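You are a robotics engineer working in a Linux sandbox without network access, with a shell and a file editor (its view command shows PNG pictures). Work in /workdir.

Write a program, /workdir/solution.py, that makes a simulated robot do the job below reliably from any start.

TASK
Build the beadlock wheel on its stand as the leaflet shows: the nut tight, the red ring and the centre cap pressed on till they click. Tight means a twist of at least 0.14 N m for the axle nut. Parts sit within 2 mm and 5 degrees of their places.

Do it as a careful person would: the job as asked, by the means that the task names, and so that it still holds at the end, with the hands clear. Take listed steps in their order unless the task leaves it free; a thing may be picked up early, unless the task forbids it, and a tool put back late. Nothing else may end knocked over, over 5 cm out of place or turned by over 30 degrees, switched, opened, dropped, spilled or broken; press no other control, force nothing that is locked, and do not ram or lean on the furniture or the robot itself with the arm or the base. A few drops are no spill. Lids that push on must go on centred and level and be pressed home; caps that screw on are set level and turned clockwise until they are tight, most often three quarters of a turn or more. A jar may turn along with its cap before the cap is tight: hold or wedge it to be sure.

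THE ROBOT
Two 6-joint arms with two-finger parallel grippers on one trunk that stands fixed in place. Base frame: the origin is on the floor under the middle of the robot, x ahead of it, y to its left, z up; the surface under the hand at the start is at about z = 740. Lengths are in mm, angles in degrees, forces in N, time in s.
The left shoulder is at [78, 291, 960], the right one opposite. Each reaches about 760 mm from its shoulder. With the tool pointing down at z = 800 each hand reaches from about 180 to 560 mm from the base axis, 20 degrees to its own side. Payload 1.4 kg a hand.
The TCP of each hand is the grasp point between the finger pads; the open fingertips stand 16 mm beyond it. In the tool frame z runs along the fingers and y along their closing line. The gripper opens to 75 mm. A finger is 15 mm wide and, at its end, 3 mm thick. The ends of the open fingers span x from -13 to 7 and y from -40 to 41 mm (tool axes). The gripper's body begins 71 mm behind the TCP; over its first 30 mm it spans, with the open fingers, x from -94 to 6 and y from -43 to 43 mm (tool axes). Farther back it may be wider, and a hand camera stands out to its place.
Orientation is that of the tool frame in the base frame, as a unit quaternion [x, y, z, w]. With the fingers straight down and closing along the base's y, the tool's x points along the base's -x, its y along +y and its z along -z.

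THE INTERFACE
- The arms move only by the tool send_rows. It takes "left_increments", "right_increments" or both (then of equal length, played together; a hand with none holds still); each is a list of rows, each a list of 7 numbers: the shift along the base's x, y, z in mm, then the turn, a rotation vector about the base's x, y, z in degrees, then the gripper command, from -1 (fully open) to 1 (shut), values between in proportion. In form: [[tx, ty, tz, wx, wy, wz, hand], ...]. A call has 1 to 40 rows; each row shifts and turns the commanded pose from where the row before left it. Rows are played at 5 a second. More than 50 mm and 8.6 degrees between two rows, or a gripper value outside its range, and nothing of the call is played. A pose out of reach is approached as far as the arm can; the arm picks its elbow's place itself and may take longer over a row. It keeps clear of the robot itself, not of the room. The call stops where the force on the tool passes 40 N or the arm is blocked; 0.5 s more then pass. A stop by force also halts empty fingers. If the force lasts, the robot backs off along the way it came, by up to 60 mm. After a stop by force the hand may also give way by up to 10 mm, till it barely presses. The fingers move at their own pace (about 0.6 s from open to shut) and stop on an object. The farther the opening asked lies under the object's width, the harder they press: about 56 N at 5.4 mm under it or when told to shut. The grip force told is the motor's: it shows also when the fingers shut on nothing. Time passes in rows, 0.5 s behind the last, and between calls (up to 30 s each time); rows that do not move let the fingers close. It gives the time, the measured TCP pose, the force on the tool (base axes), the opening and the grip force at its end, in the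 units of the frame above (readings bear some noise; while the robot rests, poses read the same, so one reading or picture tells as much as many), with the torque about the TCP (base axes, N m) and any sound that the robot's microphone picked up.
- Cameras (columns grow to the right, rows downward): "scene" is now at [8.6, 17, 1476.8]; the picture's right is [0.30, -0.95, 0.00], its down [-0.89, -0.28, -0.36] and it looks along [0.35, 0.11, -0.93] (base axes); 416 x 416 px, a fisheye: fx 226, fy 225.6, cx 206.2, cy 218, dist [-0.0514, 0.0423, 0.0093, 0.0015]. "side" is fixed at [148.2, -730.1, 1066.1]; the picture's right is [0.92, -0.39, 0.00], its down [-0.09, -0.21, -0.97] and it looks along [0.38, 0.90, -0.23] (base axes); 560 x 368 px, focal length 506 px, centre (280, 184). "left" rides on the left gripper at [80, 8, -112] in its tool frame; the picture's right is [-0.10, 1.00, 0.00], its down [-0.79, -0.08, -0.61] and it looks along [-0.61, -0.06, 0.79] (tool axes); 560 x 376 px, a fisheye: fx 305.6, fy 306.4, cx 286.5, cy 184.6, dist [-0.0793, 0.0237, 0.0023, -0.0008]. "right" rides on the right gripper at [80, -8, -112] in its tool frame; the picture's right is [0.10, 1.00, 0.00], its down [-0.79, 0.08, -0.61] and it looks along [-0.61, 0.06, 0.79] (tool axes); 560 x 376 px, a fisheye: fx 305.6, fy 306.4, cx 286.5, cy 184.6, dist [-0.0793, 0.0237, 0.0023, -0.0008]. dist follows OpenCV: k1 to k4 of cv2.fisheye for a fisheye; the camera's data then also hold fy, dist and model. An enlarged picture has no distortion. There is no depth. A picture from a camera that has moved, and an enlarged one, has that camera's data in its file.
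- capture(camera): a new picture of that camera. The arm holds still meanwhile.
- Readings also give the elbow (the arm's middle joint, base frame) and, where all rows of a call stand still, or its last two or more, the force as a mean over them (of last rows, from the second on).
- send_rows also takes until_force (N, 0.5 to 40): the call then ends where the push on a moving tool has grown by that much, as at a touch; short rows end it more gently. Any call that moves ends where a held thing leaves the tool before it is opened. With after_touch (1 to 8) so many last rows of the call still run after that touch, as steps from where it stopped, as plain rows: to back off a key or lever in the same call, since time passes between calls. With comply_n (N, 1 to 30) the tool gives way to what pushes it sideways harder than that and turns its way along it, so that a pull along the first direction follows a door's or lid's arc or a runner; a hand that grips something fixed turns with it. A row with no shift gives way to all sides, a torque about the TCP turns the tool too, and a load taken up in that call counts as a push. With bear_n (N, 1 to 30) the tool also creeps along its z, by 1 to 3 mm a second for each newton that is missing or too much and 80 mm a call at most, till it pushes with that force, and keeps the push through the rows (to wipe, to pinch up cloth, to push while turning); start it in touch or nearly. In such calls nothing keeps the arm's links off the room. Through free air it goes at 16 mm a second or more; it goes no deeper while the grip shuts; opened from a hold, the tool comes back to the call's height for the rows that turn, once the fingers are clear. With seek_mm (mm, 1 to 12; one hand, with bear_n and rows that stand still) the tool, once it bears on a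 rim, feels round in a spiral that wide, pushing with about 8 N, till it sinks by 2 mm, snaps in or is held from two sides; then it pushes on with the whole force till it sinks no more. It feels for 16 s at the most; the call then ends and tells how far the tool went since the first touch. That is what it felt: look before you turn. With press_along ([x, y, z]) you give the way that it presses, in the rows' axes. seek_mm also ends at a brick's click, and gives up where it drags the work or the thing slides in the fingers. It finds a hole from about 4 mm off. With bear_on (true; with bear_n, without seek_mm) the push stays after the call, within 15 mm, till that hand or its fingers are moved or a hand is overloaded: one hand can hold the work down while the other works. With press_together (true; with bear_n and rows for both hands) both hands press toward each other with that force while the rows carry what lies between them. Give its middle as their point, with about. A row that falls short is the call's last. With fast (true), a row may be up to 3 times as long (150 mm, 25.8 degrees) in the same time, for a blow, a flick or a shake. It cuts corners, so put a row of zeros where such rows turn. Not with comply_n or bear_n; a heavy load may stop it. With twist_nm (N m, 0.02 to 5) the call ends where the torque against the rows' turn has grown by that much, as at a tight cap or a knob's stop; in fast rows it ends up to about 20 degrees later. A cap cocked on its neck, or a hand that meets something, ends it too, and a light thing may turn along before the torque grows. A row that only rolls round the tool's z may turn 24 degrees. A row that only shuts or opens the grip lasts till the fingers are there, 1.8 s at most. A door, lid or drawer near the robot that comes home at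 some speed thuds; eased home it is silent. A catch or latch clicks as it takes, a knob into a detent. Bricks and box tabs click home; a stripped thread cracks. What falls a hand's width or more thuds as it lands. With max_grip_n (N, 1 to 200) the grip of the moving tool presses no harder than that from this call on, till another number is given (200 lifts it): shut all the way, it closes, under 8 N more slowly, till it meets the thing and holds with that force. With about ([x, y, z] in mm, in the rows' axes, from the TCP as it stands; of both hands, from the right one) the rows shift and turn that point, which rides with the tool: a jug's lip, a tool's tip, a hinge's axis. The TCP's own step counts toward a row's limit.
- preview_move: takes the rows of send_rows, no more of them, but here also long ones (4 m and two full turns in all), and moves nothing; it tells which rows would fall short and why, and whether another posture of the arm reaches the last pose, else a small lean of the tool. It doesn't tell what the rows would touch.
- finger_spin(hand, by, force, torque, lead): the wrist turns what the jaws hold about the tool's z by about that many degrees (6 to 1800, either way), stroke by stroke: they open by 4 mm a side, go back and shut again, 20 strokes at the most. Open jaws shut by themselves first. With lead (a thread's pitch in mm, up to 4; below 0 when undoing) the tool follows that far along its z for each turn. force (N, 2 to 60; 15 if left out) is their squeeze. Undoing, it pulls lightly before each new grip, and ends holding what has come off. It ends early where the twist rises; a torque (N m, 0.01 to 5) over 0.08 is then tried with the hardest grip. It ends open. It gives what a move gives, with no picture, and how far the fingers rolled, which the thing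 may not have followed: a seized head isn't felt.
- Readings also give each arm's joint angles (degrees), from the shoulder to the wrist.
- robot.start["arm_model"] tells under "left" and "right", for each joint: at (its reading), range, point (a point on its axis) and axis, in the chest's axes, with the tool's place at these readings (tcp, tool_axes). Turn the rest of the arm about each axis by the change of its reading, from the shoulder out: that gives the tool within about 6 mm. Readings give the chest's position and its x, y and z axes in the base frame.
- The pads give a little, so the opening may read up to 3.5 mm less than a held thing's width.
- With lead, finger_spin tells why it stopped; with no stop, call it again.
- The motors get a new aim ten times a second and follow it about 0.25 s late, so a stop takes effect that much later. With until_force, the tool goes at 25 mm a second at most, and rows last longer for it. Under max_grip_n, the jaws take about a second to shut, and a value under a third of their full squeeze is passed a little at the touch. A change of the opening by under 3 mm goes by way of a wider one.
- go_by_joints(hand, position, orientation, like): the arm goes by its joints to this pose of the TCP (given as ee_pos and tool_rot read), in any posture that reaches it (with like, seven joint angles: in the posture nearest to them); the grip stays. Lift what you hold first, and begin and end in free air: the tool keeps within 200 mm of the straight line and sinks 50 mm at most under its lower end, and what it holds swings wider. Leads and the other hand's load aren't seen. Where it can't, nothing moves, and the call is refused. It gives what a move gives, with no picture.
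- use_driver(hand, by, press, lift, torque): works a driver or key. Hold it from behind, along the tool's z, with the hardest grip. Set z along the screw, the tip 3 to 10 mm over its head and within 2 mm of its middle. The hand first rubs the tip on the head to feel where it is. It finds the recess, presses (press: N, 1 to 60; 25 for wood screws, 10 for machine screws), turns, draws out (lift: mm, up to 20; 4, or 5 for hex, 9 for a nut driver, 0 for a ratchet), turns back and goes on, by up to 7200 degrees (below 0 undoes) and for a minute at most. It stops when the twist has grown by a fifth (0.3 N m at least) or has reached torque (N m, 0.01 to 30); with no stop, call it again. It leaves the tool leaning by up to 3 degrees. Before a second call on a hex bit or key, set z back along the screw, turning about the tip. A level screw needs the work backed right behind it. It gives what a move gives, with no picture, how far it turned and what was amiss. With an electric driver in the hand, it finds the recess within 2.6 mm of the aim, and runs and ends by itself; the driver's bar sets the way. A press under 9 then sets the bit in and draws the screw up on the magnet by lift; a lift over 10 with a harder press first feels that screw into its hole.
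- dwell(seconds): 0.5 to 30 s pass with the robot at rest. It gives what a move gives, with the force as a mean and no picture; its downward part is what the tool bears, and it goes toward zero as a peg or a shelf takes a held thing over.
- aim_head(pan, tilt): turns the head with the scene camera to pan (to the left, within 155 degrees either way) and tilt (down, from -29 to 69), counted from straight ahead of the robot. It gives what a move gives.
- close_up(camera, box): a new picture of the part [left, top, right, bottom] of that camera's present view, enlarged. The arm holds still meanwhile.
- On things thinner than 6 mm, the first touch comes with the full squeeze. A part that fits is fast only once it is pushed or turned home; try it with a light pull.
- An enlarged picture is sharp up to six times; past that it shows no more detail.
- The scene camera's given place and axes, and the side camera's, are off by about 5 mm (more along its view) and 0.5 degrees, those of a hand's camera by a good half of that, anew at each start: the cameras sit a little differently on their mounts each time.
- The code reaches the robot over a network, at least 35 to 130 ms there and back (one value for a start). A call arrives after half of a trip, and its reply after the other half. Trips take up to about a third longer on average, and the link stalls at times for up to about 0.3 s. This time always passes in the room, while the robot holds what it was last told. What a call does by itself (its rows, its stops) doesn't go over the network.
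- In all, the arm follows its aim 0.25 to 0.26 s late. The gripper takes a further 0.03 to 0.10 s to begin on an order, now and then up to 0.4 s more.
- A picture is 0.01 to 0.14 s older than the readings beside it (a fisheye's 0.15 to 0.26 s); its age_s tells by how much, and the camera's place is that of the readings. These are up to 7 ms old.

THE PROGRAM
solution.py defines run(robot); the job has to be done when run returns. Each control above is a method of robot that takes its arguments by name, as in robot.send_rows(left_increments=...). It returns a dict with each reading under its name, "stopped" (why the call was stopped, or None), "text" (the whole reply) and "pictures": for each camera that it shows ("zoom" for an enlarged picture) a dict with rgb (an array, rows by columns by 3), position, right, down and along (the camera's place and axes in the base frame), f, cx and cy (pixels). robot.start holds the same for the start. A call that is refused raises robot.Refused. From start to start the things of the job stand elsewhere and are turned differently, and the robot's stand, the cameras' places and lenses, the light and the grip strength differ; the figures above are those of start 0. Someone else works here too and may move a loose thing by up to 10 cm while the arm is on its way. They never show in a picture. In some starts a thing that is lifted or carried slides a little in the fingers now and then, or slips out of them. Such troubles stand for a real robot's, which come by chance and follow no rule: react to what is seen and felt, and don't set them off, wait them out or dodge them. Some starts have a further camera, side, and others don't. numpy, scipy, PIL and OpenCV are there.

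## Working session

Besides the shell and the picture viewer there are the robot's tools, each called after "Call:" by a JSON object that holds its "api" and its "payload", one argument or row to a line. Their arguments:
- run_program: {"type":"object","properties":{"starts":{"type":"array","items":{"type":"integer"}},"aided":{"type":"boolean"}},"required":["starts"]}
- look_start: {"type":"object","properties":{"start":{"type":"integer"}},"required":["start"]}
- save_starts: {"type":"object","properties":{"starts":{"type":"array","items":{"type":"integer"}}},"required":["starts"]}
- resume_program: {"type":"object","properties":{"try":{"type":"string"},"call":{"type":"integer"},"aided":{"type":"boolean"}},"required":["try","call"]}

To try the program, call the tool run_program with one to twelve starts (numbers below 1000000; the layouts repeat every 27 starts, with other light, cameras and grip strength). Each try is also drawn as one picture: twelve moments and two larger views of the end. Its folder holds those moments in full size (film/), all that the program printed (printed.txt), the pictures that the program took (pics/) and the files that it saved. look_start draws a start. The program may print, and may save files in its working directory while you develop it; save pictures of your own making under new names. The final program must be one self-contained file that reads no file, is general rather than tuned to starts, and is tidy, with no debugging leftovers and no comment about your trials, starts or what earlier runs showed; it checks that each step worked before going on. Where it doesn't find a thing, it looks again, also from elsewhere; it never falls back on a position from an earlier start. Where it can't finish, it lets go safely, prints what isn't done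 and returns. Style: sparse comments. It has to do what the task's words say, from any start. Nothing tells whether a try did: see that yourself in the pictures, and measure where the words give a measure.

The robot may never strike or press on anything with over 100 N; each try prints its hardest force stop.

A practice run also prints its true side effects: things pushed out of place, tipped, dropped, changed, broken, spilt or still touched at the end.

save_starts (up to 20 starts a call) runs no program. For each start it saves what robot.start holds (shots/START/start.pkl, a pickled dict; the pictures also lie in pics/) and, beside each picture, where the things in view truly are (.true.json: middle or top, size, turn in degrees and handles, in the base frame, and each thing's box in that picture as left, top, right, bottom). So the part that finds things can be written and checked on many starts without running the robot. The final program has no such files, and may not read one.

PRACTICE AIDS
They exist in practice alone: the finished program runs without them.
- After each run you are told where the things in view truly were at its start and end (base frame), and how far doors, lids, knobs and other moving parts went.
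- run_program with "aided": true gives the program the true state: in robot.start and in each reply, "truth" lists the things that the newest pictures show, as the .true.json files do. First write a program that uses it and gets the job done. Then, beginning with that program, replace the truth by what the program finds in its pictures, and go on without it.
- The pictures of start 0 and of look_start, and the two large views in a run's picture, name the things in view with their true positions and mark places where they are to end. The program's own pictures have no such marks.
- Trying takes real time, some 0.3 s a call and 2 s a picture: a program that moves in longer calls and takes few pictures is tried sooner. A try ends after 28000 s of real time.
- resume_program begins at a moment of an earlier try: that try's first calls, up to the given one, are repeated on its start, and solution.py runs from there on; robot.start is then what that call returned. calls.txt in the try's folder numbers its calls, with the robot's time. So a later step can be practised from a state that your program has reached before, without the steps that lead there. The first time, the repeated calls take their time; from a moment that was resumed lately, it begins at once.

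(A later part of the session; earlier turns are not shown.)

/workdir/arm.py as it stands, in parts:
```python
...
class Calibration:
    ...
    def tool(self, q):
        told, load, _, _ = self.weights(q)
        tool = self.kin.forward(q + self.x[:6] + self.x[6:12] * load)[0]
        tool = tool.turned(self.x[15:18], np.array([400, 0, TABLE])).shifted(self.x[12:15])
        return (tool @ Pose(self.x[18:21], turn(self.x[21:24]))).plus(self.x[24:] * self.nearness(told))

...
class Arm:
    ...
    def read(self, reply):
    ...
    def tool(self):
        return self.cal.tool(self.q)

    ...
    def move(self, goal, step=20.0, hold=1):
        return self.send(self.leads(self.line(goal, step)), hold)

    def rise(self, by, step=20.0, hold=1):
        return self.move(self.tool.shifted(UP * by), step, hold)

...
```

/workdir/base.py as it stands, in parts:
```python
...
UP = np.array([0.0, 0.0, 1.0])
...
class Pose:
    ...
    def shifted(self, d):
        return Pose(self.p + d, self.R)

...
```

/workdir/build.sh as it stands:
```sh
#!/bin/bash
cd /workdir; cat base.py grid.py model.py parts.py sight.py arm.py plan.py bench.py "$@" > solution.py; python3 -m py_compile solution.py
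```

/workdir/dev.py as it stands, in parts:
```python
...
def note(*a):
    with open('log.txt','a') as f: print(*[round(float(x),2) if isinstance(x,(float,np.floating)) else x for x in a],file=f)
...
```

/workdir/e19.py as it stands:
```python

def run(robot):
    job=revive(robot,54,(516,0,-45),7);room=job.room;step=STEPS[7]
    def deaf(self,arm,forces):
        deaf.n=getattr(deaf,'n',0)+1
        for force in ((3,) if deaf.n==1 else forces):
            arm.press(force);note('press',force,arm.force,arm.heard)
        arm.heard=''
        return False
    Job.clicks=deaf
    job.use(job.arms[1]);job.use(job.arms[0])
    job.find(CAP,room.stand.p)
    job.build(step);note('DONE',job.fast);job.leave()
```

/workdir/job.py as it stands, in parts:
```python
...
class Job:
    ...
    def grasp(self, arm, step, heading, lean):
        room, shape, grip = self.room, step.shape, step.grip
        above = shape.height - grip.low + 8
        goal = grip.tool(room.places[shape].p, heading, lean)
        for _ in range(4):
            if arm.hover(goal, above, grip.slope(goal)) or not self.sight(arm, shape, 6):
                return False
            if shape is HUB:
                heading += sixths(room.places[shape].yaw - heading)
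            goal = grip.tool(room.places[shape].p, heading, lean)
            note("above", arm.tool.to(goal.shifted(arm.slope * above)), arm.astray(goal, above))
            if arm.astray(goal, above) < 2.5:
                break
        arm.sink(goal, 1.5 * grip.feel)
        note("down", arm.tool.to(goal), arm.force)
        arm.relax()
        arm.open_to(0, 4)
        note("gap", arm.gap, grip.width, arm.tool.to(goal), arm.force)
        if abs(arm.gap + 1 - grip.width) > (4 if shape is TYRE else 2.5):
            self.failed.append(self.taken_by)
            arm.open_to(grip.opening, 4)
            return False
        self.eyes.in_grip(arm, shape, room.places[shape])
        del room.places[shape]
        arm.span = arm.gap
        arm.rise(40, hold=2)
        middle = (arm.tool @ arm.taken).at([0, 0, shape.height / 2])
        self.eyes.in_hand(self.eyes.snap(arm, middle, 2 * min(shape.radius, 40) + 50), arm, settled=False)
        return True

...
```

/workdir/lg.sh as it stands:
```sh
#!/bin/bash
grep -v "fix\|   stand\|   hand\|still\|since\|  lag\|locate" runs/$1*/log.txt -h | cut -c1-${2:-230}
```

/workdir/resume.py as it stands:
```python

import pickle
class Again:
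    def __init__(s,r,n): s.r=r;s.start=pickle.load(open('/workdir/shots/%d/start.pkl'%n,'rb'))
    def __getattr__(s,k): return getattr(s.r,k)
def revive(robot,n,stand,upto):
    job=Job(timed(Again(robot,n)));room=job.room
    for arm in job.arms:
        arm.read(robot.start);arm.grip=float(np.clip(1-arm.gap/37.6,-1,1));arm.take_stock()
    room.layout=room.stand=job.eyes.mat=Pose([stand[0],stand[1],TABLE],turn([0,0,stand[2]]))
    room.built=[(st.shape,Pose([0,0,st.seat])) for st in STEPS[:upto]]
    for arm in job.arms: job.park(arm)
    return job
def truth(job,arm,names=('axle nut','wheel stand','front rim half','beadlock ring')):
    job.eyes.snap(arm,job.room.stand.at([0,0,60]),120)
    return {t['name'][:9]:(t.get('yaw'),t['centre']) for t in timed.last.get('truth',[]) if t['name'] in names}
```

```bash
cd /workdir; ./lg.sh 039_start54 160 | tail -40
```

```text
fingers [ 3.1  -5.82 -4.96] 0.96
anchor [-9.37  2.25 -0.74 -1.72  0.46  2.02] [-13.63   6.83  -0.  ] -45.46 0.64
fingers [-0.92 -0.68  2.93] 0.97
anchor [-0.68  2.45 -1.21  0.62  1.24  1.63] [ 0.27 -0.69 -0.  ] -44.68 0.52
look round [516.27  -0.69 740.  ] [606.03  -4.29 740.  ] 0.26
look round [487.72  28.28 740.  ] [587.02  17.37 740.  ] 0.23
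look round [579.64 -63.64 740.  ] [606.12  -4.13 740.  ] 0.26
look round [395.79 -63.64 740.  ] [364.38 -95.14 740.  ] 0.69
plan 5.83 left [-52.35  30.  ]
plan 5.83 left [-52.36  30.  ]
above [-1.95  0.51 -1.38 -0.07 -0.07  0.34] 2.44
down [ 0.54 -0.3   0.05  0.11 -0.35 -0.29] [0.3 0.1 2. ]
gap 17.9 19 [-0.23 -0.34 -0.73  0.22 -0.35 -0.3 ] [-0.8  0.4 -0.1]
   grip [ 0.34 -0.19  0.    0.87  0.47  0.03] 0.69
 rehearse [-0.4  -1.34 -3.86] 0.89
 rehearse [ 1.47 -1.18  3.6 ] 0.3
 rehearse [-0.67 -0.87  0.61] 0.27
 try [-0.39 -0.17 76.88] 0.23 [-0.1 -0.2  3.8] 
press 3 [-0.8  0.9  4.9] 
pull 3.89 [ 1.8 -0.8 -1.6]
pull 4.69 [ 1.2 -1.  -1.3]
HEARD snap
press 10 [-1.8  1.5 14.8] snap
press 17 [-2.4  1.7 21.8] snap
press 23 [-5.3  3.2 26.9] snap
pull 1.82 [-1.7  0.7 -6.1]
pull 2.01 [ 1.  -0.1 -6.8]
pull 2.01 [ 0.2 -0.7 -7.7]
pull 2.01 [ 0.6 -1.3 -7.3]
on stack [[73.55]
 [ 0.59]]
placed [-0.08 -0.12 73.55] 0.5 1.81 0.59
DONE True
```

```bash
cd /workdir; python3 - <<'EOF'
s=open('job.py').read()
a='''        for _ in range(4):
            arm.rise(3, hold=2)
            note("pull", arm.tool.p[2] - start.p[2], arm.force)
            if arm.tool.p[2] > start.p[2] + 4:
'''
b='''        for height in (4, 7, 9):
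            arm.move(start.shifted(UP * height), 3, 2)
            note("pull", arm.tool.p[2] - start.p[2], arm.force)
            if arm.tool.p[2] > start.p[2] + 4.5:
'''
assert a in s
open('job.py','w').write(s.replace(a,b))
EOF
./build.sh dev.py job.py resume.py e19.py
```

```text
(no output)
```

Call:
{"api": "resume_program", "payload": {
  "try": "035_start54",
  "call": 449
}}

```text
start 54: the program ran to its end; ended at 861 s after 71 calls; force stops 0; side effects: none; picture: runs/040_start54/film.png
truly, at the start (base frame, mm): hexagon hub middle [577.0, 215.0, 758.0], turned 100.0 degrees; back rim half middle [510.0, 150.0, 748.0], turned -101.0 degrees; brass weight ring middle [410.0, 81.0, 753.0], turned 33.0 degrees; crawler tyre middle [723.0, 42.0, 762.0], turned -104.0 degrees; front rim half middle [501.0, -196.0, 753.0], turned -152.0 degrees; axle nut middle [395.0, -25.0, 748.0], turned 106.0 degrees; beadlock ring middle [260.0, -74.0, 743.0], turned -88.0 degrees; centre cap middle [365.0, -95.0, 745.0], turned 129.0 degrees; printed bumper middle [237.0, -216.0, 749.0], turned -51.0 degrees; wheel stand middle [516.0, 0.0, 776.0], turned -135.0 degrees; brown mailer left inner wall middle [144.0, -283.0, 741.0], turned to -0.0 degrees (shut 90.0, open 0.0); brown mailer left wall top middle [122.0, -306.0, 741.0], turned to -0.0 degrees (shut 90.0, open 0.0); brown mailer left outer wall middle [99.0, -328.0, 741.0], turned to -0.0 degrees (shut 90.0, open 0.0); brown mailer left back ear middle [147.0, -392.0, 741.0], turned to 0.0 degrees (shut 90.0, open 0.0); wheel leaflet middle [684.0, -274.0, 873.0], turned -134.0 degrees; brown mailer left lid wing middle [198.0, -455.0, 741.0], turned to 0.0 degrees (shut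 90.0, open 0.0)
truly, at the end (base frame, mm): crawler tyre middle [516.0, -1.0, 781.0], turned 63.0 degrees; front rim half middle [516.0, -1.0, 796.0], turned -178.0 degrees; axle nut middle [516.0, 0.0, 810.0], turned 49.0 degrees; beadlock ring middle [516.0, -1.0, 808.0], turned -28.0 degrees; centre cap middle [516.0, 0.0, 819.0], turned 148.0 degrees; brown mailer left inner wall middle [144.0, -283.0, 741.0], turned to -0.0 degrees (shut 90.0, open 0.0); printed bumper middle [237.0, -216.0, 749.0], turned -51.0 degrees; brown mailer left lid wing middle [198.0, -455.0, 741.0], turned to 0.0 degrees (shut 90.0, open 0.0); brown mailer back wall middle [73.0, -469.0, 741.0], turned to -0.0 degrees (shut 90.0, open 0.0); brown mailer lid middle [128.0, -524.0, 741.0], turned to -0.0 degrees (shut 90.0, open 0.0); brown mailer middle [16.0, -412.0, 741.0], turned -135.0 degrees; brown mailer tuck flap middle [181.0, -577.0, 741.0], turned to -0.0 degrees (shut 90.0, open 0.0); brown mailer front wall middle [-41.0, -355.0, 741.0], turned to 0.0 degrees (shut 90.0, open 0.0); brown mailer right back ear middle [-4.0, -543.0, 741.0], turned to 0.0 degrees (shut 90.0, open 0.0); brown mailer right lid wing middle [59.0, -594.0, 741.0], turned to 0.0 degrees (shut 90.0, open 0.0); door lever middle [573.0, 519.0, 1021.0], turned to -0.0 degrees (shut 0.0, open 40.0)
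truly, parts that move: brown mailer left inner wall turns from 90 (shut) to 0 (open) degrees: -0 at the start, -0 to -0 on the way, -0 at the end; brown mailer left wall top turns from 90 (shut) to 0 (open) degrees: -0 at the start, -0 to -0 on the way, -0 at the end; brown mailer left outer wall turns from 90 (shut) to 0 (open) degrees: -0 at the start, -0 to -0 on the way, -0 at the end; brown mailer left back ear turns from 90 (shut) to 0 (open) degrees: 0 at the start, 0 to 0 on the way, 0 at the end; brown mailer left lid wing turns from 90 (shut) to 0 (open) degrees: 0 at the start, 0 to 0 on the way, 0 at the end; brown mailer back wall turns from 90 (shut) to 0 (open) degrees: -0 at the start, -0 to -0 on the way, -0 at the end; brown mailer lid turns from 90 (shut) to 0 (open) degrees: -0 at the start, -0 to -0 on the way, -0 at the end; brown mailer tuck flap turns from 90 (shut) to 0 (open) degrees: -0 at the start, -0 to -0 on the way, -0 at the end
```

```bash
cd /workdir; ./lg.sh 040_start54 160 | tail -18; ./build.sh dev.py job.py
```

```text
gap 17.9 19 [-1.01  0.32 -1.98  0.41 -0.05  0.02] [-1.   1.7  0.3]
   grip [ 0.08 -0.07  0.    1.05  0.21 -0.02] 0.71
 rehearse [-0.38  0.86  2.16] 0.57
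 try [ 0.18  0.29 77.3 ] 0.61 [-1.6  1.   5.3] 
 wiggle [-1.15 -0.39 74.58] 1.08 [-1.3  0.4  3.7] 
press 3 [-0.6  0.2  4.9] 
pull 5.05 [ 2.7 -2.5 -1. ]
HEARD snap
press 10 [-3.4  1.7 12.9] snap
press 17 [-3.   1.7 22.5] snap
press 23 [-4.7  4.4 26.5] snap
pull 1.85 [-0.5  0.4 -5.9]
pull 2.29 [ 0.8 -0.3 -5.8]
pull 2.39 [ 1.1  0.2 -7.4]
on stack [[73.21 73.28 77.59 82.1  85.62]
 [ 0.56  0.55  0.26  0.2   0.12]]
placed [-0.13  0.01 73.21] 0.27 1.73 0.56
DONE True
```

Call:
{"api": "run_program", "payload": {
  "starts": [111,112,114,115,119,122,124,127,129,108,109,110]
}}

```text
start 111: the program ran to its end; ended at 798 s after 474 calls; force stops 0; side effects: none; picture: runs/041_start111/film.png
truly, at the start (base frame, mm): hexagon hub middle [313.0, -21.0, 758.0], turned 0.0 degrees; back rim half middle [535.0, -67.0, 748.0], turned -177.0 degrees; brass weight ring middle [462.0, -73.0, 753.0], turned -90.0 degrees; crawler tyre middle [511.0, 242.0, 762.0], turned -9.0 degrees; front rim half middle [359.0, 215.0, 753.0], turned -47.0 degrees; axle nut middle [322.0, -71.0, 748.0], turned -4.0 degrees; beadlock ring middle [358.0, -165.0, 743.0], turned -108.0 degrees; centre cap middle [356.0, 72.0, 745.0], turned 86.0 degrees; wheel stand middle [465.0, 65.0, 776.0], turned -90.0 degrees; printed bumper middle [420.0, -285.0, 749.0], turned -6.0 degrees; door lever middle [139.0, 472.0, 1021.0], turned to -0.0 degrees (shut 0.0, open 40.0); brown mailer left inner wall middle [402.0, -399.0, 741.0], turned to -0.0 degrees (shut 90.0, open 0.0)
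truly, at the end (base frame, mm): hexagon hub middle [465.0, 65.0, 784.0], turned -23.0 degrees; back rim half middle [465.0, 65.0, 765.0], turned 153.0 degrees; brass weight ring middle [465.0, 65.0, 782.0], turned -135.0 degrees; crawler tyre middle [465.0, 65.0, 781.0], turned -103.0 degrees; front rim half middle [465.0, 65.0, 796.0], turned -144.0 degrees; axle nut middle [465.0, 65.0, 810.0], turned -37.0 degrees; beadlock ring middle [465.0, 65.0, 808.0], turned -81.0 degrees; centre cap middle [465.0, 65.0, 819.0], turned 93.0 degrees; door lever middle [139.0, 472.0, 1021.0], turned to -0.0 degrees (shut 0.0, open 40.0); brown mailer left front ear middle [323.0, -473.0, 741.0], turned to -0.0 degrees (shut 90.0, open 0.0); brown mailer left inner wall middle [402.0, -399.0, 741.0], turned to -0.0 degrees (shut 90.0, open 0.0); printed bumper middle [420.0, -285.0, 749.0], turned -6.0 degrees; brown mailer left wall top middle [402.0, -430.0, 741.0], turned to -0.0 degrees (shut 90.0, open 0.0); brown mailer left outer wall middle [402.0, -463.0, 741.0], turned to -0.0 degrees (shut 90.0, open 0.0); brown mailer front wall middle [322.0, -580.0, 741.0], turned to 0.0 degrees (shut 90.0, open 0.0); door middle [-150.0, 472.0, 999.0], turned to 0.0 degrees (shut 0.0, open 100.0)
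truly, parts that move: door lever turns from 0 (shut) to 40 (open) degrees: -0 at the start, -0 to -0 on the way, -0 at the end; brown mailer left inner wall turns from 90 (shut) to 0 (open) degrees: -0 at the start, -0 to -0 on the way, -0 at the end; door turns from 0 (shut) to 100 (open) degrees: 0 at the start, 0 to 0 on the way, 0 at the end; brown mailer left front ear turns from 90 (shut) to 0 (open) degrees: -0 at the start, -0 to -0 on the way, -0 at the end; brown mailer left wall top turns from 90 (shut) to 0 (open) degrees: -0 at the start, -0 to -0 on the way, -0 at the end; brown mailer left outer wall turns from 90 (shut) to 0 (open) degrees: -0 at the start, -0 to -0 on the way, -0 at the end; brown mailer front wall turns from 90 (shut) to 0 (open) degrees: 0 at the start, 0 to 0 on the way, 0 at the end; brown mailer left back ear turns from 90 (shut) to 0 (open) degrees: 0 at the start, 0 to 0 on the way, 0 at the end
The wheel is built.

start 112: the program ran to its end; ended at 733 s after 429 calls; force stops 0; side effects: none; picture: runs/041_start112/film.png
truly, at the start (base frame, mm): hexagon hub middle [409.0, 69.0, 758.0], turned 83.0 degrees; back rim half middle [526.0, 205.0, 748.0], turned -118.0 degrees; brass weight ring middle [474.0, 121.0, 753.0], turned 23.0 degrees; crawler tyre middle [679.0, -3.0, 762.0], turned -142.0 degrees; front rim half middle [384.0, -154.0, 753.0], turned 124.0 degrees; axle nut middle [250.0, -172.0, 748.0], turned 52.0 degrees; beadlock ring middle [520.0, -164.0, 743.0], turned 139.0 degrees; centre cap middle [291.0, -13.0, 745.0], turned 57.0 degrees; door middle [334.0, 687.0, 999.0], turned to 0.0 degrees (shut 0.0, open 100.0); door lever middle [538.0, 483.0, 1021.0], turned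 to -0.0 degrees (shut 0.0, open 40.0); printed bumper middle [202.0, -251.0, 749.0], turned -51.0 degrees; wheel stand middle [481.0, -35.0, 776.0], turned -135.0 degrees; brown mailer left inner wall middle [108.0, -319.0, 741.0], turned to -0.0 degrees (shut 90.0, open 0.0); wheel leaflet middle [650.0, -277.0, 873.0], turned -136.0 degrees; brown mailer left lid wing middle [163.0, -490.0, 741.0], turned to 0.0 degrees (shut 90.0, open 0.0)
truly, at the end (base frame, mm): hexagon hub middle [481.0, -35.0, 784.0], turned 149.0 degrees; back rim half middle [481.0, -35.0, 765.0], turned -95.0 degrees; brass weight ring middle [480.0, -36.0, 782.0], turned 70.0 degrees; crawler tyre middle [481.0, -35.0, 781.0], turned -125.0 degrees; front rim half middle [481.0, -35.0, 796.0], turned -152.0 degrees; axle nut middle [481.0, -35.0, 810.0], turned 68.0 degrees; beadlock ring middle [481.0, -35.0, 808.0], turned 155.0 degrees; centre cap middle [481.0, -35.0, 819.0], turned 23.0 degrees; printed bumper middle [202.0, -251.0, 749.0], turned -51.0 degrees; brown mailer left lid wing middle [163.0, -490.0, 741.0], turned to 0.0 degrees (shut 90.0, open 0.0); brown mailer back wall middle [37.0, -504.0, 741.0], turned to -0.0 degrees (shut 90.0, open 0.0); brown mailer lid middle [93.0, -560.0, 741.0], turned to -0.0 degrees (shut 90.0, open 0.0); brown mailer middle [-20.0, -447.0, 741.0], turned -135.0 degrees; door lever middle [538.0, 483.0, 1021.0], turned to -0.0 degrees (shut 0.0, open 40.0); door middle [334.0, 687.0, 999.0], turned to 0.0 degrees (shut 0.0, open 100.0); brown mailer tuck flap middle [146.0, -613.0, 741.0], turned to -0.0 degrees (shut 90.0, open 0.0)
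truly, parts that move: door turns from 0 (shut) to 100 (open) degrees: 0 at the start, 0 to 0 on the way, 0 at the end; door lever turns from 0 (shut) to 40 (open) degrees: -0 at the start, -0 to -0 on the way, -0 at the end; brown mailer left inner wall turns from 90 (shut) to 0 (open) degrees: -0 at the start, -0 to -0 on the way, -0 at the end; brown mailer left lid wing turns from 90 (shut) to 0 (open) degrees: 0 at the start, 0 to 0 on the way, 0 at the end; brown mailer back wall turns from 90 (shut) to 0 (open) degrees: -0 at the start, -0 to -0 on the way, -0 at the end; brown mailer lid turns from 90 (shut) to 0 (open) degrees: -0 at the start, -0 to -0 on the way, -0 at the end; brown mailer tuck flap turns from 90 (shut) to 0 (open) degrees: -0 at the start, -0 to -0 on the way, -0 at the end; brown mailer left wall top turns from 90 (shut) to 0 (open) degrees: -0 at the start, -0 to -0 on the way, -0 at the end
The wheel is built.

start 114: the program ran to its end; ended at 811 s after 474 calls; force stops 0; side effects: none; picture: runs/041_start114/film.png
truly, at the start (base frame, mm): hexagon hub middle [507.0, -86.0, 758.0], turned 163.0 degrees; back rim half middle [511.0, 285.0, 748.0], turned 75.0 degrees; brass weight ring middle [478.0, 193.0, 753.0], turned 129.0 degrees; crawler tyre middle [667.0, 88.0, 762.0], turned 149.0 degrees; front rim half middle [408.0, -115.0, 753.0], turned 96.0 degrees; axle nut middle [375.0, -40.0, 748.0], turned 144.0 degrees; beadlock ring middle [307.0, 3.0, 743.0], turned 29.0 degrees; centre cap middle [558.0, -44.0, 745.0], turned 24.0 degrees; printed bumper middle [202.0, -180.0, 749.0], turned -51.0 degrees; wheel stand middle [481.0, 35.0, 776.0], turned -135.0 degrees; brown mailer left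 inner wall middle [108.0, -248.0, 741.0], turned to -0.0 degrees (shut 90.0, open 0.0); wheel leaflet middle [655.0, -219.0, 873.0], turned -139.0 degrees; brown mailer left lid wing middle [163.0, -420.0, 741.0], turned to 0.0 degrees (shut 90.0, open 0.0)
truly, at the end (base frame, mm): hexagon hub middle [481.0, 36.0, 784.0], turned -57.0 degrees; back rim half middle [481.0, 36.0, 765.0], turned 178.0 degrees; brass weight ring middle [481.0, 36.0, 782.0], turned -96.0 degrees; crawler tyre middle [481.0, 36.0, 781.0], turned -108.0 degrees; front rim half middle [481.0, 36.0, 796.0], turned -118.0 degrees; axle nut middle [481.0, 36.0, 810.0], turned 89.0 degrees; beadlock ring middle [481.0, 36.0, 808.0], turned 63.0 degrees; centre cap middle [481.0, 36.0, 819.0], turned 21.0 degrees; brown mailer left lid wing middle [163.0, -420.0, 741.0], turned to 0.0 degrees (shut 90.0, open 0.0); brown mailer left inner wall middle [108.0, -248.0, 741.0], turned to -0.0 degrees (shut 90.0, open 0.0); printed bumper middle [202.0, -180.0, 749.0], turned -51.0 degrees; brown mailer lid middle [93.0, -489.0, 741.0], turned to -0.0 degrees (shut 90.0, open 0.0); brown mailer back wall middle [37.0, -433.0, 741.0], turned to -0.0 degrees (shut 90.0, open 0.0); brown mailer tuck flap middle [146.0, -542.0, 741.0], turned to -0.0 degrees (shut 90.0, open 0.0); brown mailer middle [-20.0, -376.0, 741.0], turned -135.0 degrees; mailer leaflet middle [275.0, -671.0, 873.0], turned -135.0 degrees
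truly, parts that move: brown mailer left inner wall turns from 90 (shut) to 0 (open) degrees: -0 at the start, -0 to -0 on the way, -0 at the end; brown mailer left lid wing turns from 90 (shut) to 0 (open) degrees: 0 at the start, 0 to 0 on the way, 0 at the end; door lever turns from 0 (shut) to 40 (open) degrees: -0 at the start, -0 to -0 on the way, -0 at the end; door turns from 0 (shut) to 100 (open) degrees: 0 at the start, 0 to 0 on the way, 0 at the end; brown mailer lid turns from 90 (shut) to 0 (open) degrees: -0 at the start, -0 to -0 on the way, -0 at the end; brown mailer tuck flap turns from 90 (shut) to 0 (open) degrees: -0 at the start, -0 to -0 on the way, -0 at the end; brown mailer right lid wing turns from 90 (shut) to 0 (open) degrees: 0 at the start, 0 to 0 on the way, 0 at the end; brown mailer front wall turns from 90 (shut) to 0 (open) degrees: 0 at the start, 0 to 0 on the way, 0 at the end
The wheel is built.

start 115: the program ran to its end; ended at 750 s after 424 calls; force stops 0; side effects: none; picture: runs/041_start115/film.png
truly, at the start (base frame, mm): hexagon hub middle [485.0, -81.0, 758.0], turned -61.0 degrees; back rim half middle [301.0, 45.0, 748.0], turned 126.0 degrees; brass weight ring middle [394.0, 136.0, 753.0], turned -19.0 degrees; crawler tyre middle [645.0, 83.0, 762.0], turned -133.0 degrees; front rim half middle [251.0, -89.0, 753.0], turned 172.0 degrees; axle nut middle [569.0, 198.0, 748.0], turned 88.0 degrees; beadlock ring middle [586.0, -56.0, 743.0], turned 58.0 degrees; centre cap middle [368.0, -158.0, 745.0], turned 112.0 degrees; printed bumper middle [202.0, -180.0, 749.0], turned -51.0 degrees; wheel stand middle [481.0, 35.0, 776.0], turned -135.0 degrees; brown mailer left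 inner wall middle [108.0, -248.0, 741.0], turned to -0.0 degrees (shut 90.0, open 0.0); brown mailer left lid wing middle [163.0, -420.0, 741.0], turned to 0.0 degrees (shut 90.0, open 0.0)
truly, at the end (base frame, mm): hexagon hub middle [481.0, 35.0, 784.0], turned 2.0 degrees; back rim half middle [481.0, 35.0, 765.0], turned 178.0 degrees; brass weight ring middle [481.0, 35.0, 782.0], turned -7.0 degrees; crawler tyre middle [481.0, 35.0, 781.0], turned -162.0 degrees; front rim half middle [481.0, 35.0, 796.0], turned -122.0 degrees; axle nut middle [481.0, 35.0, 810.0], turned 5.0 degrees; beadlock ring middle [481.0, 35.0, 808.0], turned 72.0 degrees; centre cap middle [481.0, 35.0, 819.0], turned 137.0 degrees; brown mailer left lid wing middle [163.0, -420.0, 741.0], turned to 0.0 degrees (shut 90.0, open 0.0); brown mailer left inner wall middle [108.0, -248.0, 741.0], turned to -0.0 degrees (shut 90.0, open 0.0); printed bumper middle [202.0, -180.0, 749.0], turned -51.0 degrees; brown mailer lid middle [93.0, -489.0, 741.0], turned to -0.0 degrees (shut 90.0, open 0.0); brown mailer back wall middle [37.0, -433.0, 741.0], turned to -0.0 degrees (shut 90.0, open 0.0); brown mailer tuck flap middle [146.0, -542.0, 741.0], turned to -0.0 degrees (shut 90.0, open 0.0); brown mailer middle [-20.0, -376.0, 741.0], turned -135.0 degrees; mailer leaflet middle [275.0, -671.0, 873.0], turned -135.0 degrees
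truly, parts that move: brown mailer left inner wall turns from 90 (shut) to 0 (open) degrees: -0 at the start, -0 to -0 on the way, -0 at the end; brown mailer left lid wing turns from 90 (shut) to 0 (open) degrees: 0 at the start, 0 to 0 on the way, 0 at the end; door lever turns from 0 (shut) to 40 (open) degrees: -0 at the start, -0 to -0 on the way, -0 at the end; door turns from 0 (shut) to 100 (open) degrees: 0 at the start, 0 to 0 on the way, 0 at the end; brown mailer lid turns from 90 (shut) to 0 (open) degrees: -0 at the start, -0 to -0 on the way, -0 at the end; brown mailer tuck flap turns from 90 (shut) to 0 (open) degrees: -0 at the start, -0 to -0 on the way, -0 at the end; brown mailer right lid wing turns from 90 (shut) to 0 (open) degrees: 0 at the start, 0 to 0 on the way, 0 at the end; brown mailer front wall turns from 90 (shut) to 0 (open) degrees: 0 at the start, 0 to 0 on the way, 0 at the end
The wheel is built.

start 119: the program ran to its end; ended at 786 s after 441 calls; force stops 0; side effects: none; picture: runs/041_start119/film.png
truly, at the start (base frame, mm): hexagon hub middle [261.0, -179.0, 758.0], turned -118.0 degrees; back rim half middle [584.0, -115.0, 748.0], turned -93.0 degrees; brass weight ring middle [554.0, 170.0, 753.0], turned 24.0 degrees; crawler tyre middle [683.0, 8.0, 762.0], turned -125.0 degrees; front rim half middle [326.0, 20.0, 753.0], turned 3.0 degrees; axle nut middle [479.0, 119.0, 748.0], turned -32.0 degrees; beadlock ring middle [416.0, -200.0, 743.0], turned -113.0 degrees; centre cap middle [599.0, 71.0, 745.0], turned -143.0 degrees; printed bumper middle [202.0, -251.0, 749.0], turned -51.0 degrees; wheel stand middle [481.0, -35.0, 776.0], turned -135.0 degrees; wheel leaflet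 middle [637.0, -303.0, 873.0], turned -136.0 degrees; brown mailer left inner wall middle [108.0, -319.0, 741.0], turned to -0.0 degrees (shut 90.0, open 0.0); brown mailer left lid wing middle [163.0, -490.0, 741.0], turned to 0.0 degrees (shut 90.0, open 0.0); door lever middle [538.0, 483.0, 1021.0], turned to -0.0 degrees (shut 0.0, open 40.0)
truly, at the end (base frame, mm): hexagon hub middle [481.0, -35.0, 784.0], turned 63.0 degrees; back rim half middle [481.0, -35.0, 765.0], turned -1.0 degrees; brass weight ring middle [481.0, -35.0, 782.0], turned 97.0 degrees; crawler tyre middle [481.0, -35.0, 781.0], turned -70.0 degrees; front rim half middle [481.0, -35.0, 796.0], turned 59.0 degrees; axle nut middle [481.0, -35.0, 810.0], turned -106.0 degrees; beadlock ring middle [481.0, -35.0, 808.0], turned -97.0 degrees; centre cap middle [481.0, -35.0, 819.0], turned -157.0 degrees; printed bumper middle [202.0, -251.0, 749.0], turned -51.0 degrees; brown mailer left inner wall middle [108.0, -319.0, 741.0], turned to -0.0 degrees (shut 90.0, open 0.0); brown mailer left lid wing middle [163.0, -490.0, 741.0], turned to 0.0 degrees (shut 90.0, open 0.0); brown mailer back wall middle [37.0, -504.0, 741.0], turned to -0.0 degrees (shut 90.0, open 0.0); brown mailer lid middle [93.0, -560.0, 741.0], turned to -0.0 degrees (shut 90.0, open 0.0); brown mailer middle [-20.0, -447.0, 741.0], turned -135.0 degrees; door lever middle [538.0, 483.0, 1021.0], turned to -0.0 degrees (shut 0.0, open 40.0); brown mailer tuck flap middle [146.0, -613.0, 741.0], turned to -0.0 degrees (shut 90.0, open 0.0)
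truly, parts that move: brown mailer left inner wall turns from 90 (shut) to 0 (open) degrees: -0 at the start, -0 to -0 on the way, -0 at the end; brown mailer left lid wing turns from 90 (shut) to 0 (open) degrees: 0 at the start, 0 to 0 on the way, 0 at the end; door lever turns from 0 (shut) to 40 (open) degrees: -0 at the start, -0 to -0 on the way, -0 at the end; door turns from 0 (shut) to 100 (open) degrees: 0 at the start, 0 to 0 on the way, 0 at the end; brown mailer back wall turns from 90 (shut) to 0 (open) degrees: -0 at the start, -0 to -0 on the way, -0 at the end; brown mailer lid turns from 90 (shut) to 0 (open) degrees: -0 at the start, -0 to -0 on the way, -0 at the end; brown mailer tuck flap turns from 90 (shut) to 0 (open) degrees: -0 at the start, -0 to -0 on the way, -0 at the end; brown mailer left wall top turns from 90 (shut) to 0 (open) degrees: -0 at the start, -0 to -0 on the way, -0 at the end
The wheel is built.

start 122: the program ran to its end; ended at 966 s after 519 calls; force stops 1, the hardest at 40 N; side effects: none; picture: runs/041_start122/film.png
truly, at the start (base frame, mm): hexagon hub middle [494.0, 89.0, 758.0], turned 180.0 degrees; back rim half middle [332.0, -6.0, 748.0], turned -158.0 degrees; brass weight ring middle [423.0, 112.0, 753.0], turned 161.0 degrees; crawler tyre middle [626.0, 52.0, 762.0], turned -157.0 degrees; front rim half middle [432.0, -185.0, 753.0], turned -141.0 degrees; axle nut middle [391.0, 29.0, 748.0], turned -155.0 degrees; beadlock ring middle [310.0, -195.0, 743.0], turned 89.0 degrees; centre cap middle [479.0, 186.0, 745.0], turned 36.0 degrees; door middle [334.0, 687.0, 999.0], turned to 0.0 degrees (shut 0.0, open 100.0); printed bumper middle [202.0, -251.0,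 749.0], turned -51.0 degrees; door lever middle [538.0, 483.0, 1021.0], turned to -0.0 degrees (shut 0.0, open 40.0); wheel stand middle [481.0, -35.0, 776.0], turned -135.0 degrees; wheel leaflet middle [677.0, -228.0, 873.0], turned -144.0 degrees; brown mailer left inner wall middle [108.0, -319.0, 741.0], turned to -0.0 degrees (shut 90.0, open 0.0); brown mailer left lid wing middle [163.0, -490.0, 741.0], turned to 0.0 degrees (shut 90.0, open 0.0)
truly, at the end (base frame, mm): hexagon hub middle [481.0, -35.0, 784.0], turned -84.0 degrees; back rim half middle [481.0, -35.0, 765.0], turned -28.0 degrees; brass weight ring middle [482.0, -36.0, 782.0], turned -82.0 degrees; crawler tyre middle [481.0, -36.0, 781.0], turned 30.0 degrees; front rim half middle [481.0, -36.0, 796.0], turned 37.0 degrees; axle nut middle [481.0, -35.0, 810.0], turned 137.0 degrees; beadlock ring middle [481.0, -36.0, 808.0], turned 38.0 degrees; centre cap middle [481.0, -35.0, 819.0], turned 13.0 degrees; printed bumper middle [202.0, -251.0, 749.0], turned -51.0 degrees; brown mailer left lid wing middle [163.0, -490.0, 741.0], turned to 0.0 degrees (shut 90.0, open 0.0); brown mailer back wall middle [37.0, -504.0, 741.0], turned to -0.0 degrees (shut 90.0, open 0.0); brown mailer lid middle [93.0, -560.0, 741.0], turned to -0.0 degrees (shut 90.0, open 0.0); brown mailer middle [-20.0, -447.0, 741.0], turned -135.0 degrees; door lever middle [538.0, 483.0, 1021.0], turned to -0.0 degrees (shut 0.0, open 40.0); brown mailer tuck flap middle [146.0, -613.0, 741.0], turned to -0.0 degrees (shut 90.0, open 0.0); door middle [334.0, 687.0, 999.0], turned to 0.0 degrees (shut 0.0, open 100.0)
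truly, parts that move: door turns from 0 (shut) to 100 (open) degrees: 0 at the start, 0 to 0 on the way, 0 at the end; door lever turns from 0 (shut) to 40 (open) degrees: -0 at the start, -0 to -0 on the way, -0 at the end; brown mailer left inner wall turns from 90 (shut) to 0 (open) degrees: -0 at the start, -0 to -0 on the way, -0 at the end; brown mailer left lid wing turns from 90 (shut) to 0 (open) degrees: 0 at the start, 0 to 0 on the way, 0 at the end; brown mailer back wall turns from 90 (shut) to 0 (open) degrees: -0 at the start, -0 to -0 on the way, -0 at the end; brown mailer lid turns from 90 (shut) to 0 (open) degrees: -0 at the start, -0 to -0 on the way, -0 at the end; brown mailer tuck flap turns from 90 (shut) to 0 (open) degrees: -0 at the start, -0 to -0 on the way, -0 at the end
The wheel is built.

start 124: the program ran to its end; ended at 756 s after 440 calls; force stops 0; side effects: none; picture: runs/041_start124/film.png
truly, at the start (base frame, mm): hexagon hub middle [311.0, 55.0, 758.0], turned -11.0 degrees; back rim half middle [515.0, 283.0, 748.0], turned 17.0 degrees; brass weight ring middle [462.0, 197.0, 753.0], turned -122.0 degrees; crawler tyre middle [612.0, 133.0, 762.0], turned -71.0 degrees; front rim half middle [414.0, -96.0, 753.0], turned 25.0 degrees; axle nut middle [368.0, 7.0, 748.0], turned -91.0 degrees; beadlock ring middle [274.0, -122.0, 743.0], turned -118.0 degrees; centre cap middle [443.0, 132.0, 745.0], turned 110.0 degrees; printed bumper middle [202.0, -180.0, 749.0], turned -51.0 degrees; wheel stand middle [481.0, 35.0, 776.0], turned -135.0 degrees; brown mailer left inner wall middle [108.0, -248.0, 741.0], turned to -0.0 degrees (shut 90.0, open 0.0); wheel leaflet middle [595.0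, -239.0, 873.0], turned -138.0 degrees; brown mailer left lid wing middle [163.0, -420.0, 741.0], turned to 0.0 degrees (shut 90.0, open 0.0)
truly, at the end (base frame, mm): hexagon hub middle [481.0, 36.0, 784.0], turned 55.0 degrees; back rim half middle [481.0, 36.0, 765.0], turned -10.0 degrees; brass weight ring middle [481.0, 36.0, 782.0], turned -123.0 degrees; crawler tyre middle [481.0, 36.0, 781.0], turned -122.0 degrees; front rim half middle [481.0, 36.0, 796.0], turned 53.0 degrees; axle nut middle [481.0, 35.0, 810.0], turned -144.0 degrees; beadlock ring middle [481.0, 36.0, 808.0], turned -72.0 degrees; centre cap middle [481.0, 35.0, 819.0], turned 133.0 degrees; brown mailer left lid wing middle [163.0, -420.0, 741.0], turned to 0.0 degrees (shut 90.0, open 0.0); brown mailer left inner wall middle [108.0, -248.0, 741.0], turned to -0.0 degrees (shut 90.0, open 0.0); printed bumper middle [202.0, -180.0, 749.0], turned -51.0 degrees; brown mailer lid middle [93.0, -489.0, 741.0], turned to -0.0 degrees (shut 90.0, open 0.0); brown mailer back wall middle [37.0, -433.0, 741.0], turned to -0.0 degrees (shut 90.0, open 0.0); brown mailer tuck flap middle [146.0, -542.0, 741.0], turned to -0.0 degrees (shut 90.0, open 0.0); brown mailer middle [-20.0, -376.0, 741.0], turned -135.0 degrees; mailer leaflet middle [275.0, -671.0, 873.0], turned -135.0 degrees
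truly, parts that move: brown mailer left inner wall turns from 90 (shut) to 0 (open) degrees: -0 at the start, -0 to -0 on the way, -0 at the end; brown mailer left lid wing turns from 90 (shut) to 0 (open) degrees: 0 at the start, 0 to 0 on the way, 0 at the end; door lever turns from 0 (shut) to 40 (open) degrees: -0 at the start, -0 to -0 on the way, -0 at the end; door turns from 0 (shut) to 100 (open) degrees: 0 at the start, 0 to 0 on the way, 0 at the end; brown mailer lid turns from 90 (shut) to 0 (open) degrees: -0 at the start, -0 to -0 on the way, -0 at the end; brown mailer tuck flap turns from 90 (shut) to 0 (open) degrees: -0 at the start, -0 to -0 on the way, -0 at the end; brown mailer right lid wing turns from 90 (shut) to 0 (open) degrees: 0 at the start, 0 to 0 on the way, 0 at the end; brown mailer front wall turns from 90 (shut) to 0 (open) degrees: 0 at the start, 0 to 0 on the way, 0 at the end
The wheel is built.

start 127: the program ran to its end; ended at 779 s after 444 calls; force stops 0; side effects: none; picture: runs/041_start127/film.png
truly, at the start (base frame, mm): hexagon hub middle [578.0, 187.0, 758.0], turned -48.0 degrees; back rim half middle [345.0, -63.0, 748.0], turned -11.0 degrees; brass weight ring middle [246.0, -103.0, 753.0], turned -162.0 degrees; crawler tyre middle [656.0, 103.0, 762.0], turned -134.0 degrees; front rim half middle [329.0, 119.0, 753.0], turned -113.0 degrees; axle nut middle [532.0, -52.0, 748.0], turned 89.0 degrees; beadlock ring middle [417.0, -208.0, 743.0], turned -26.0 degrees; centre cap middle [471.0, 196.0, 745.0], turned 144.0 degrees; printed bumper middle [202.0, -180.0, 749.0], turned -51.0 degrees; wheel stand middle [481.0, 35.0, 776.0], turned -135.0 degrees; brown mailer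 left inner wall middle [108.0, -248.0, 741.0], turned to -0.0 degrees (shut 90.0, open 0.0); wheel leaflet middle [699.0, -173.0, 873.0], turned -136.0 degrees; brown mailer left lid wing middle [163.0, -420.0, 741.0], turned to 0.0 degrees (shut 90.0, open 0.0)
truly, at the end (base frame, mm): hexagon hub middle [481.0, 36.0, 784.0], turned 1.0 degrees; back rim half middle [481.0, 36.0, 765.0], turned 116.0 degrees; brass weight ring middle [481.0, 35.0, 782.0], turned -16.0 degrees; crawler tyre middle [481.0, 36.0, 781.0], turned -103.0 degrees; front rim half middle [481.0, 36.0, 796.0], turned 0.0 degrees; axle nut middle [481.0, 35.0, 810.0], turned 29.0 degrees; beadlock ring middle [481.0, 36.0, 808.0], turned -1.0 degrees; centre cap middle [481.0, 35.0, 819.0], turned 126.0 degrees; brown mailer left lid wing middle [163.0, -420.0, 741.0], turned to 0.0 degrees (shut 90.0, open 0.0); brown mailer left inner wall middle [108.0, -248.0, 741.0], turned to -0.0 degrees (shut 90.0, open 0.0); printed bumper middle [202.0, -180.0, 749.0], turned -51.0 degrees; brown mailer lid middle [93.0, -489.0, 741.0], turned to -0.0 degrees (shut 90.0, open 0.0); brown mailer back wall middle [37.0, -433.0, 741.0], turned to -0.0 degrees (shut 90.0, open 0.0); brown mailer tuck flap middle [146.0, -542.0, 741.0], turned to -0.0 degrees (shut 90.0, open 0.0); brown mailer middle [-20.0, -376.0, 741.0], turned -135.0 degrees; mailer leaflet middle [275.0, -671.0, 873.0], turned -135.0 degrees
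truly, parts that move: brown mailer left inner wall turns from 90 (shut) to 0 (open) degrees: -0 at the start, -0 to -0 on the way, -0 at the end; brown mailer left lid wing turns from 90 (shut) to 0 (open) degrees: 0 at the start, 0 to 0 on the way, 0 at the end; door lever turns from 0 (shut) to 40 (open) degrees: -0 at the start, -0 to -0 on the way, -0 at the end; door turns from 0 (shut) to 100 (open) degrees: 0 at the start, 0 to 0 on the way, 0 at the end; brown mailer lid turns from 90 (shut) to 0 (open) degrees: -0 at the start, -0 to -0 on the way, -0 at the end; brown mailer tuck flap turns from 90 (shut) to 0 (open) degrees: -0 at the start, -0 to -0 on the way, -0 at the end; brown mailer right lid wing turns from 90 (shut) to 0 (open) degrees: 0 at the start, 0 to 0 on the way, 0 at the end; brown mailer front wall turns from 90 (shut) to 0 (open) degrees: 0 at the start, 0 to 0 on the way, 0 at the end
The wheel is built.

start 129: the program ran to its end; ended at 787 s after 442 calls; force stops 0; side effects: none; picture: runs/041_start129/film.png
truly, at the start (base frame, mm): hexagon hub middle [386.0, 124.0, 758.0], turned -167.0 degrees; back rim half middle [494.0, 194.0, 748.0], turned 41.0 degrees; brass weight ring middle [357.0, 66.0, 753.0], turned -132.0 degrees; crawler tyre middle [612.0, 128.0, 762.0], turned -176.0 degrees; front rim half middle [358.0, -73.0, 753.0], turned 68.0 degrees; axle nut middle [295.0, 104.0, 748.0], turned 125.0 degrees; beadlock ring middle [255.0, 37.0, 743.0], turned -23.0 degrees; centre cap middle [390.0, -203.0, 745.0], turned -57.0 degrees; printed bumper middle [202.0, -180.0, 749.0], turned -51.0 degrees; wheel stand middle [481.0, 35.0, 776.0], turned -135.0 degrees; brown mailer left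 inner wall middle [108.0, -248.0, 741.0], turned to -0.0 degrees (shut 90.0, open 0.0); wheel leaflet middle [669.0, -207.0, 873.0], turned -131.0 degrees; brown mailer left lid wing middle [163.0, -420.0, 741.0], turned to 0.0 degrees (shut 90.0, open 0.0)
truly, at the end (base frame, mm): hexagon hub middle [481.0, 35.0, 784.0], turned 27.0 degrees; back rim half middle [481.0, 35.0, 765.0], turned -158.0 degrees; brass weight ring middle [481.0, 35.0, 782.0], turned 51.0 degrees; crawler tyre middle [481.0, 35.0, 781.0], turned -55.0 degrees; front rim half middle [481.0, 35.0, 796.0], turned -94.0 degrees; axle nut middle [481.0, 35.0, 810.0], turned 98.0 degrees; beadlock ring middle [481.0, 35.0, 808.0], turned 28.0 degrees; centre cap middle [481.0, 35.0, 819.0], turned 25.0 degrees; brown mailer left lid wing middle [163.0, -420.0, 741.0], turned to 0.0 degrees (shut 90.0, open 0.0); brown mailer left inner wall middle [108.0, -248.0, 741.0], turned to -0.0 degrees (shut 90.0, open 0.0); printed bumper middle [202.0, -180.0, 749.0], turned -51.0 degrees; brown mailer lid middle [93.0, -489.0, 741.0], turned to -0.0 degrees (shut 90.0, open 0.0); brown mailer back wall middle [37.0, -433.0, 741.0], turned to -0.0 degrees (shut 90.0, open 0.0); brown mailer tuck flap middle [146.0, -542.0, 741.0], turned to -0.0 degrees (shut 90.0, open 0.0); brown mailer middle [-20.0, -376.0, 741.0], turned -135.0 degrees; mailer leaflet middle [275.0, -671.0, 873.0], turned -135.0 degrees
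truly, parts that move: brown mailer left inner wall turns from 90 (shut) to 0 (open) degrees: -0 at the start, -0 to -0 on the way, -0 at the end; brown mailer left lid wing turns from 90 (shut) to 0 (open) degrees: 0 at the start, 0 to 0 on the way, 0 at the end; door lever turns from 0 (shut) to 40 (open) degrees: -0 at the start, -0 to -0 on the way, -0 at the end; door turns from 0 (shut) to 100 (open) degrees: 0 at the start, 0 to 0 on the way, 0 at the end; brown mailer lid turns from 90 (shut) to 0 (open) degrees: -0 at the start, -0 to -0 on the way, -0 at the end; brown mailer tuck flap turns from 90 (shut) to 0 (open) degrees: -0 at the start, -0 to -0 on the way, -0 at the end; brown mailer right lid wing turns from 90 (shut) to 0 (open) degrees: 0 at the start, 0 to 0 on the way, 0 at the end; brown mailer front wall turns from 90 (shut) to 0 (open) degrees: 0 at the start, 0 to 0 on the way, 0 at the end
The wheel is built.

start 108: the program ran to its end; ended at 767 s after 442 calls; force stops 0; side effects: none; picture: runs/041_start108/film.png
truly, at the start (base frame, mm): hexagon hub middle [577.0, 215.0, 758.0], turned 100.0 degrees; back rim half middle [510.0, 150.0, 748.0], turned -101.0 degrees; brass weight ring middle [410.0, 81.0, 753.0], turned 33.0 degrees; crawler tyre middle [723.0, 42.0, 762.0], turned -104.0 degrees; front rim half middle [501.0, -196.0, 753.0], turned -152.0 degrees; axle nut middle [395.0, -25.0, 748.0], turned 106.0 degrees; beadlock ring middle [260.0, -74.0, 743.0], turned -88.0 degrees; centre cap middle [365.0, -95.0, 745.0], turned 129.0 degrees; printed bumper middle [237.0, -216.0, 749.0], turned -51.0 degrees; wheel stand middle [516.0, 0.0, 776.0], turned -135.0 degrees; brown mailer left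 inner wall middle [144.0, -283.0, 741.0], turned to -0.0 degrees (shut 90.0, open 0.0); brown mailer left outer wall middle [99.0, -328.0, 741.0], turned to -0.0 degrees (shut 90.0, open 0.0); door lever middle [573.0, 519.0, 1021.0], turned to -0.0 degrees (shut 0.0, open 40.0); brown mailer left back ear middle [147.0, -392.0, 741.0], turned to 0.0 degrees (shut 90.0, open 0.0)
truly, at the end (base frame, mm): hexagon hub middle [517.0, 0.0, 784.0], turned -4.0 degrees; back rim half middle [517.0, 0.0, 765.0], turned 171.0 degrees; brass weight ring middle [516.0, 0.0, 782.0], turned -60.0 degrees; crawler tyre middle [517.0, 0.0, 781.0], turned 119.0 degrees; front rim half middle [517.0, 0.0, 796.0], turned -125.0 degrees; axle nut middle [516.0, 0.0, 810.0], turned 34.0 degrees; beadlock ring middle [517.0, 0.0, 808.0], turned -29.0 degrees; centre cap middle [516.0, 0.0, 819.0], turned 148.0 degrees; brown mailer left back ear middle [147.0, -392.0, 741.0], turned to 0.0 degrees (shut 90.0, open 0.0); brown mailer left inner wall middle [144.0, -283.0, 741.0], turned to -0.0 degrees (shut 90.0, open 0.0); brown mailer left outer wall middle [99.0, -328.0, 741.0], turned to -0.0 degrees (shut 90.0, open 0.0); brown mailer left lid wing middle [198.0, -455.0, 741.0], turned to 0.0 degrees (shut 90.0, open 0.0); printed bumper middle [237.0, -216.0, 749.0], turned -51.0 degrees; brown mailer back wall middle [73.0, -469.0, 741.0], turned to -0.0 degrees (shut 90.0, open 0.0); brown mailer lid middle [128.0, -524.0, 741.0], turned to -0.0 degrees (shut 90.0, open 0.0); brown mailer middle [16.0, -412.0, 741.0], turned -135.0 degrees
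truly, parts that move: brown mailer left inner wall turns from 90 (shut) to 0 (open) degrees: -0 at the start, -0 to -0 on the way, -0 at the end; brown mailer left outer wall turns from 90 (shut) to 0 (open) degrees: -0 at the start, -0 to -0 on the way, -0 at the end; door lever turns from 0 (shut) to 40 (open) degrees: -0 at the start, -0 to -0 on the way, -0 at the end; brown mailer left back ear turns from 90 (shut) to 0 (open) degrees: 0 at the start, 0 to 0 on the way, 0 at the end; door turns from 0 (shut) to 100 (open) degrees: 0 at the start, 0 to 0 on the way, 0 at the end; brown mailer left lid wing turns from 90 (shut) to 0 (open) degrees: 0 at the start, 0 to 0 on the way, 0 at the end; brown mailer back wall turns from 90 (shut) to 0 (open) degrees: -0 at the start, -0 to -0 on the way, -0 at the end; brown mailer lid turns from 90 (shut) to 0 (open) degrees: -0 at the start, -0 to -0 on the way, -0 at the end
The wheel is built.

start 109: the program ran to its end; ended at 768 s after 418 calls; force stops 0; side effects: none; picture: runs/041_start109/film.png
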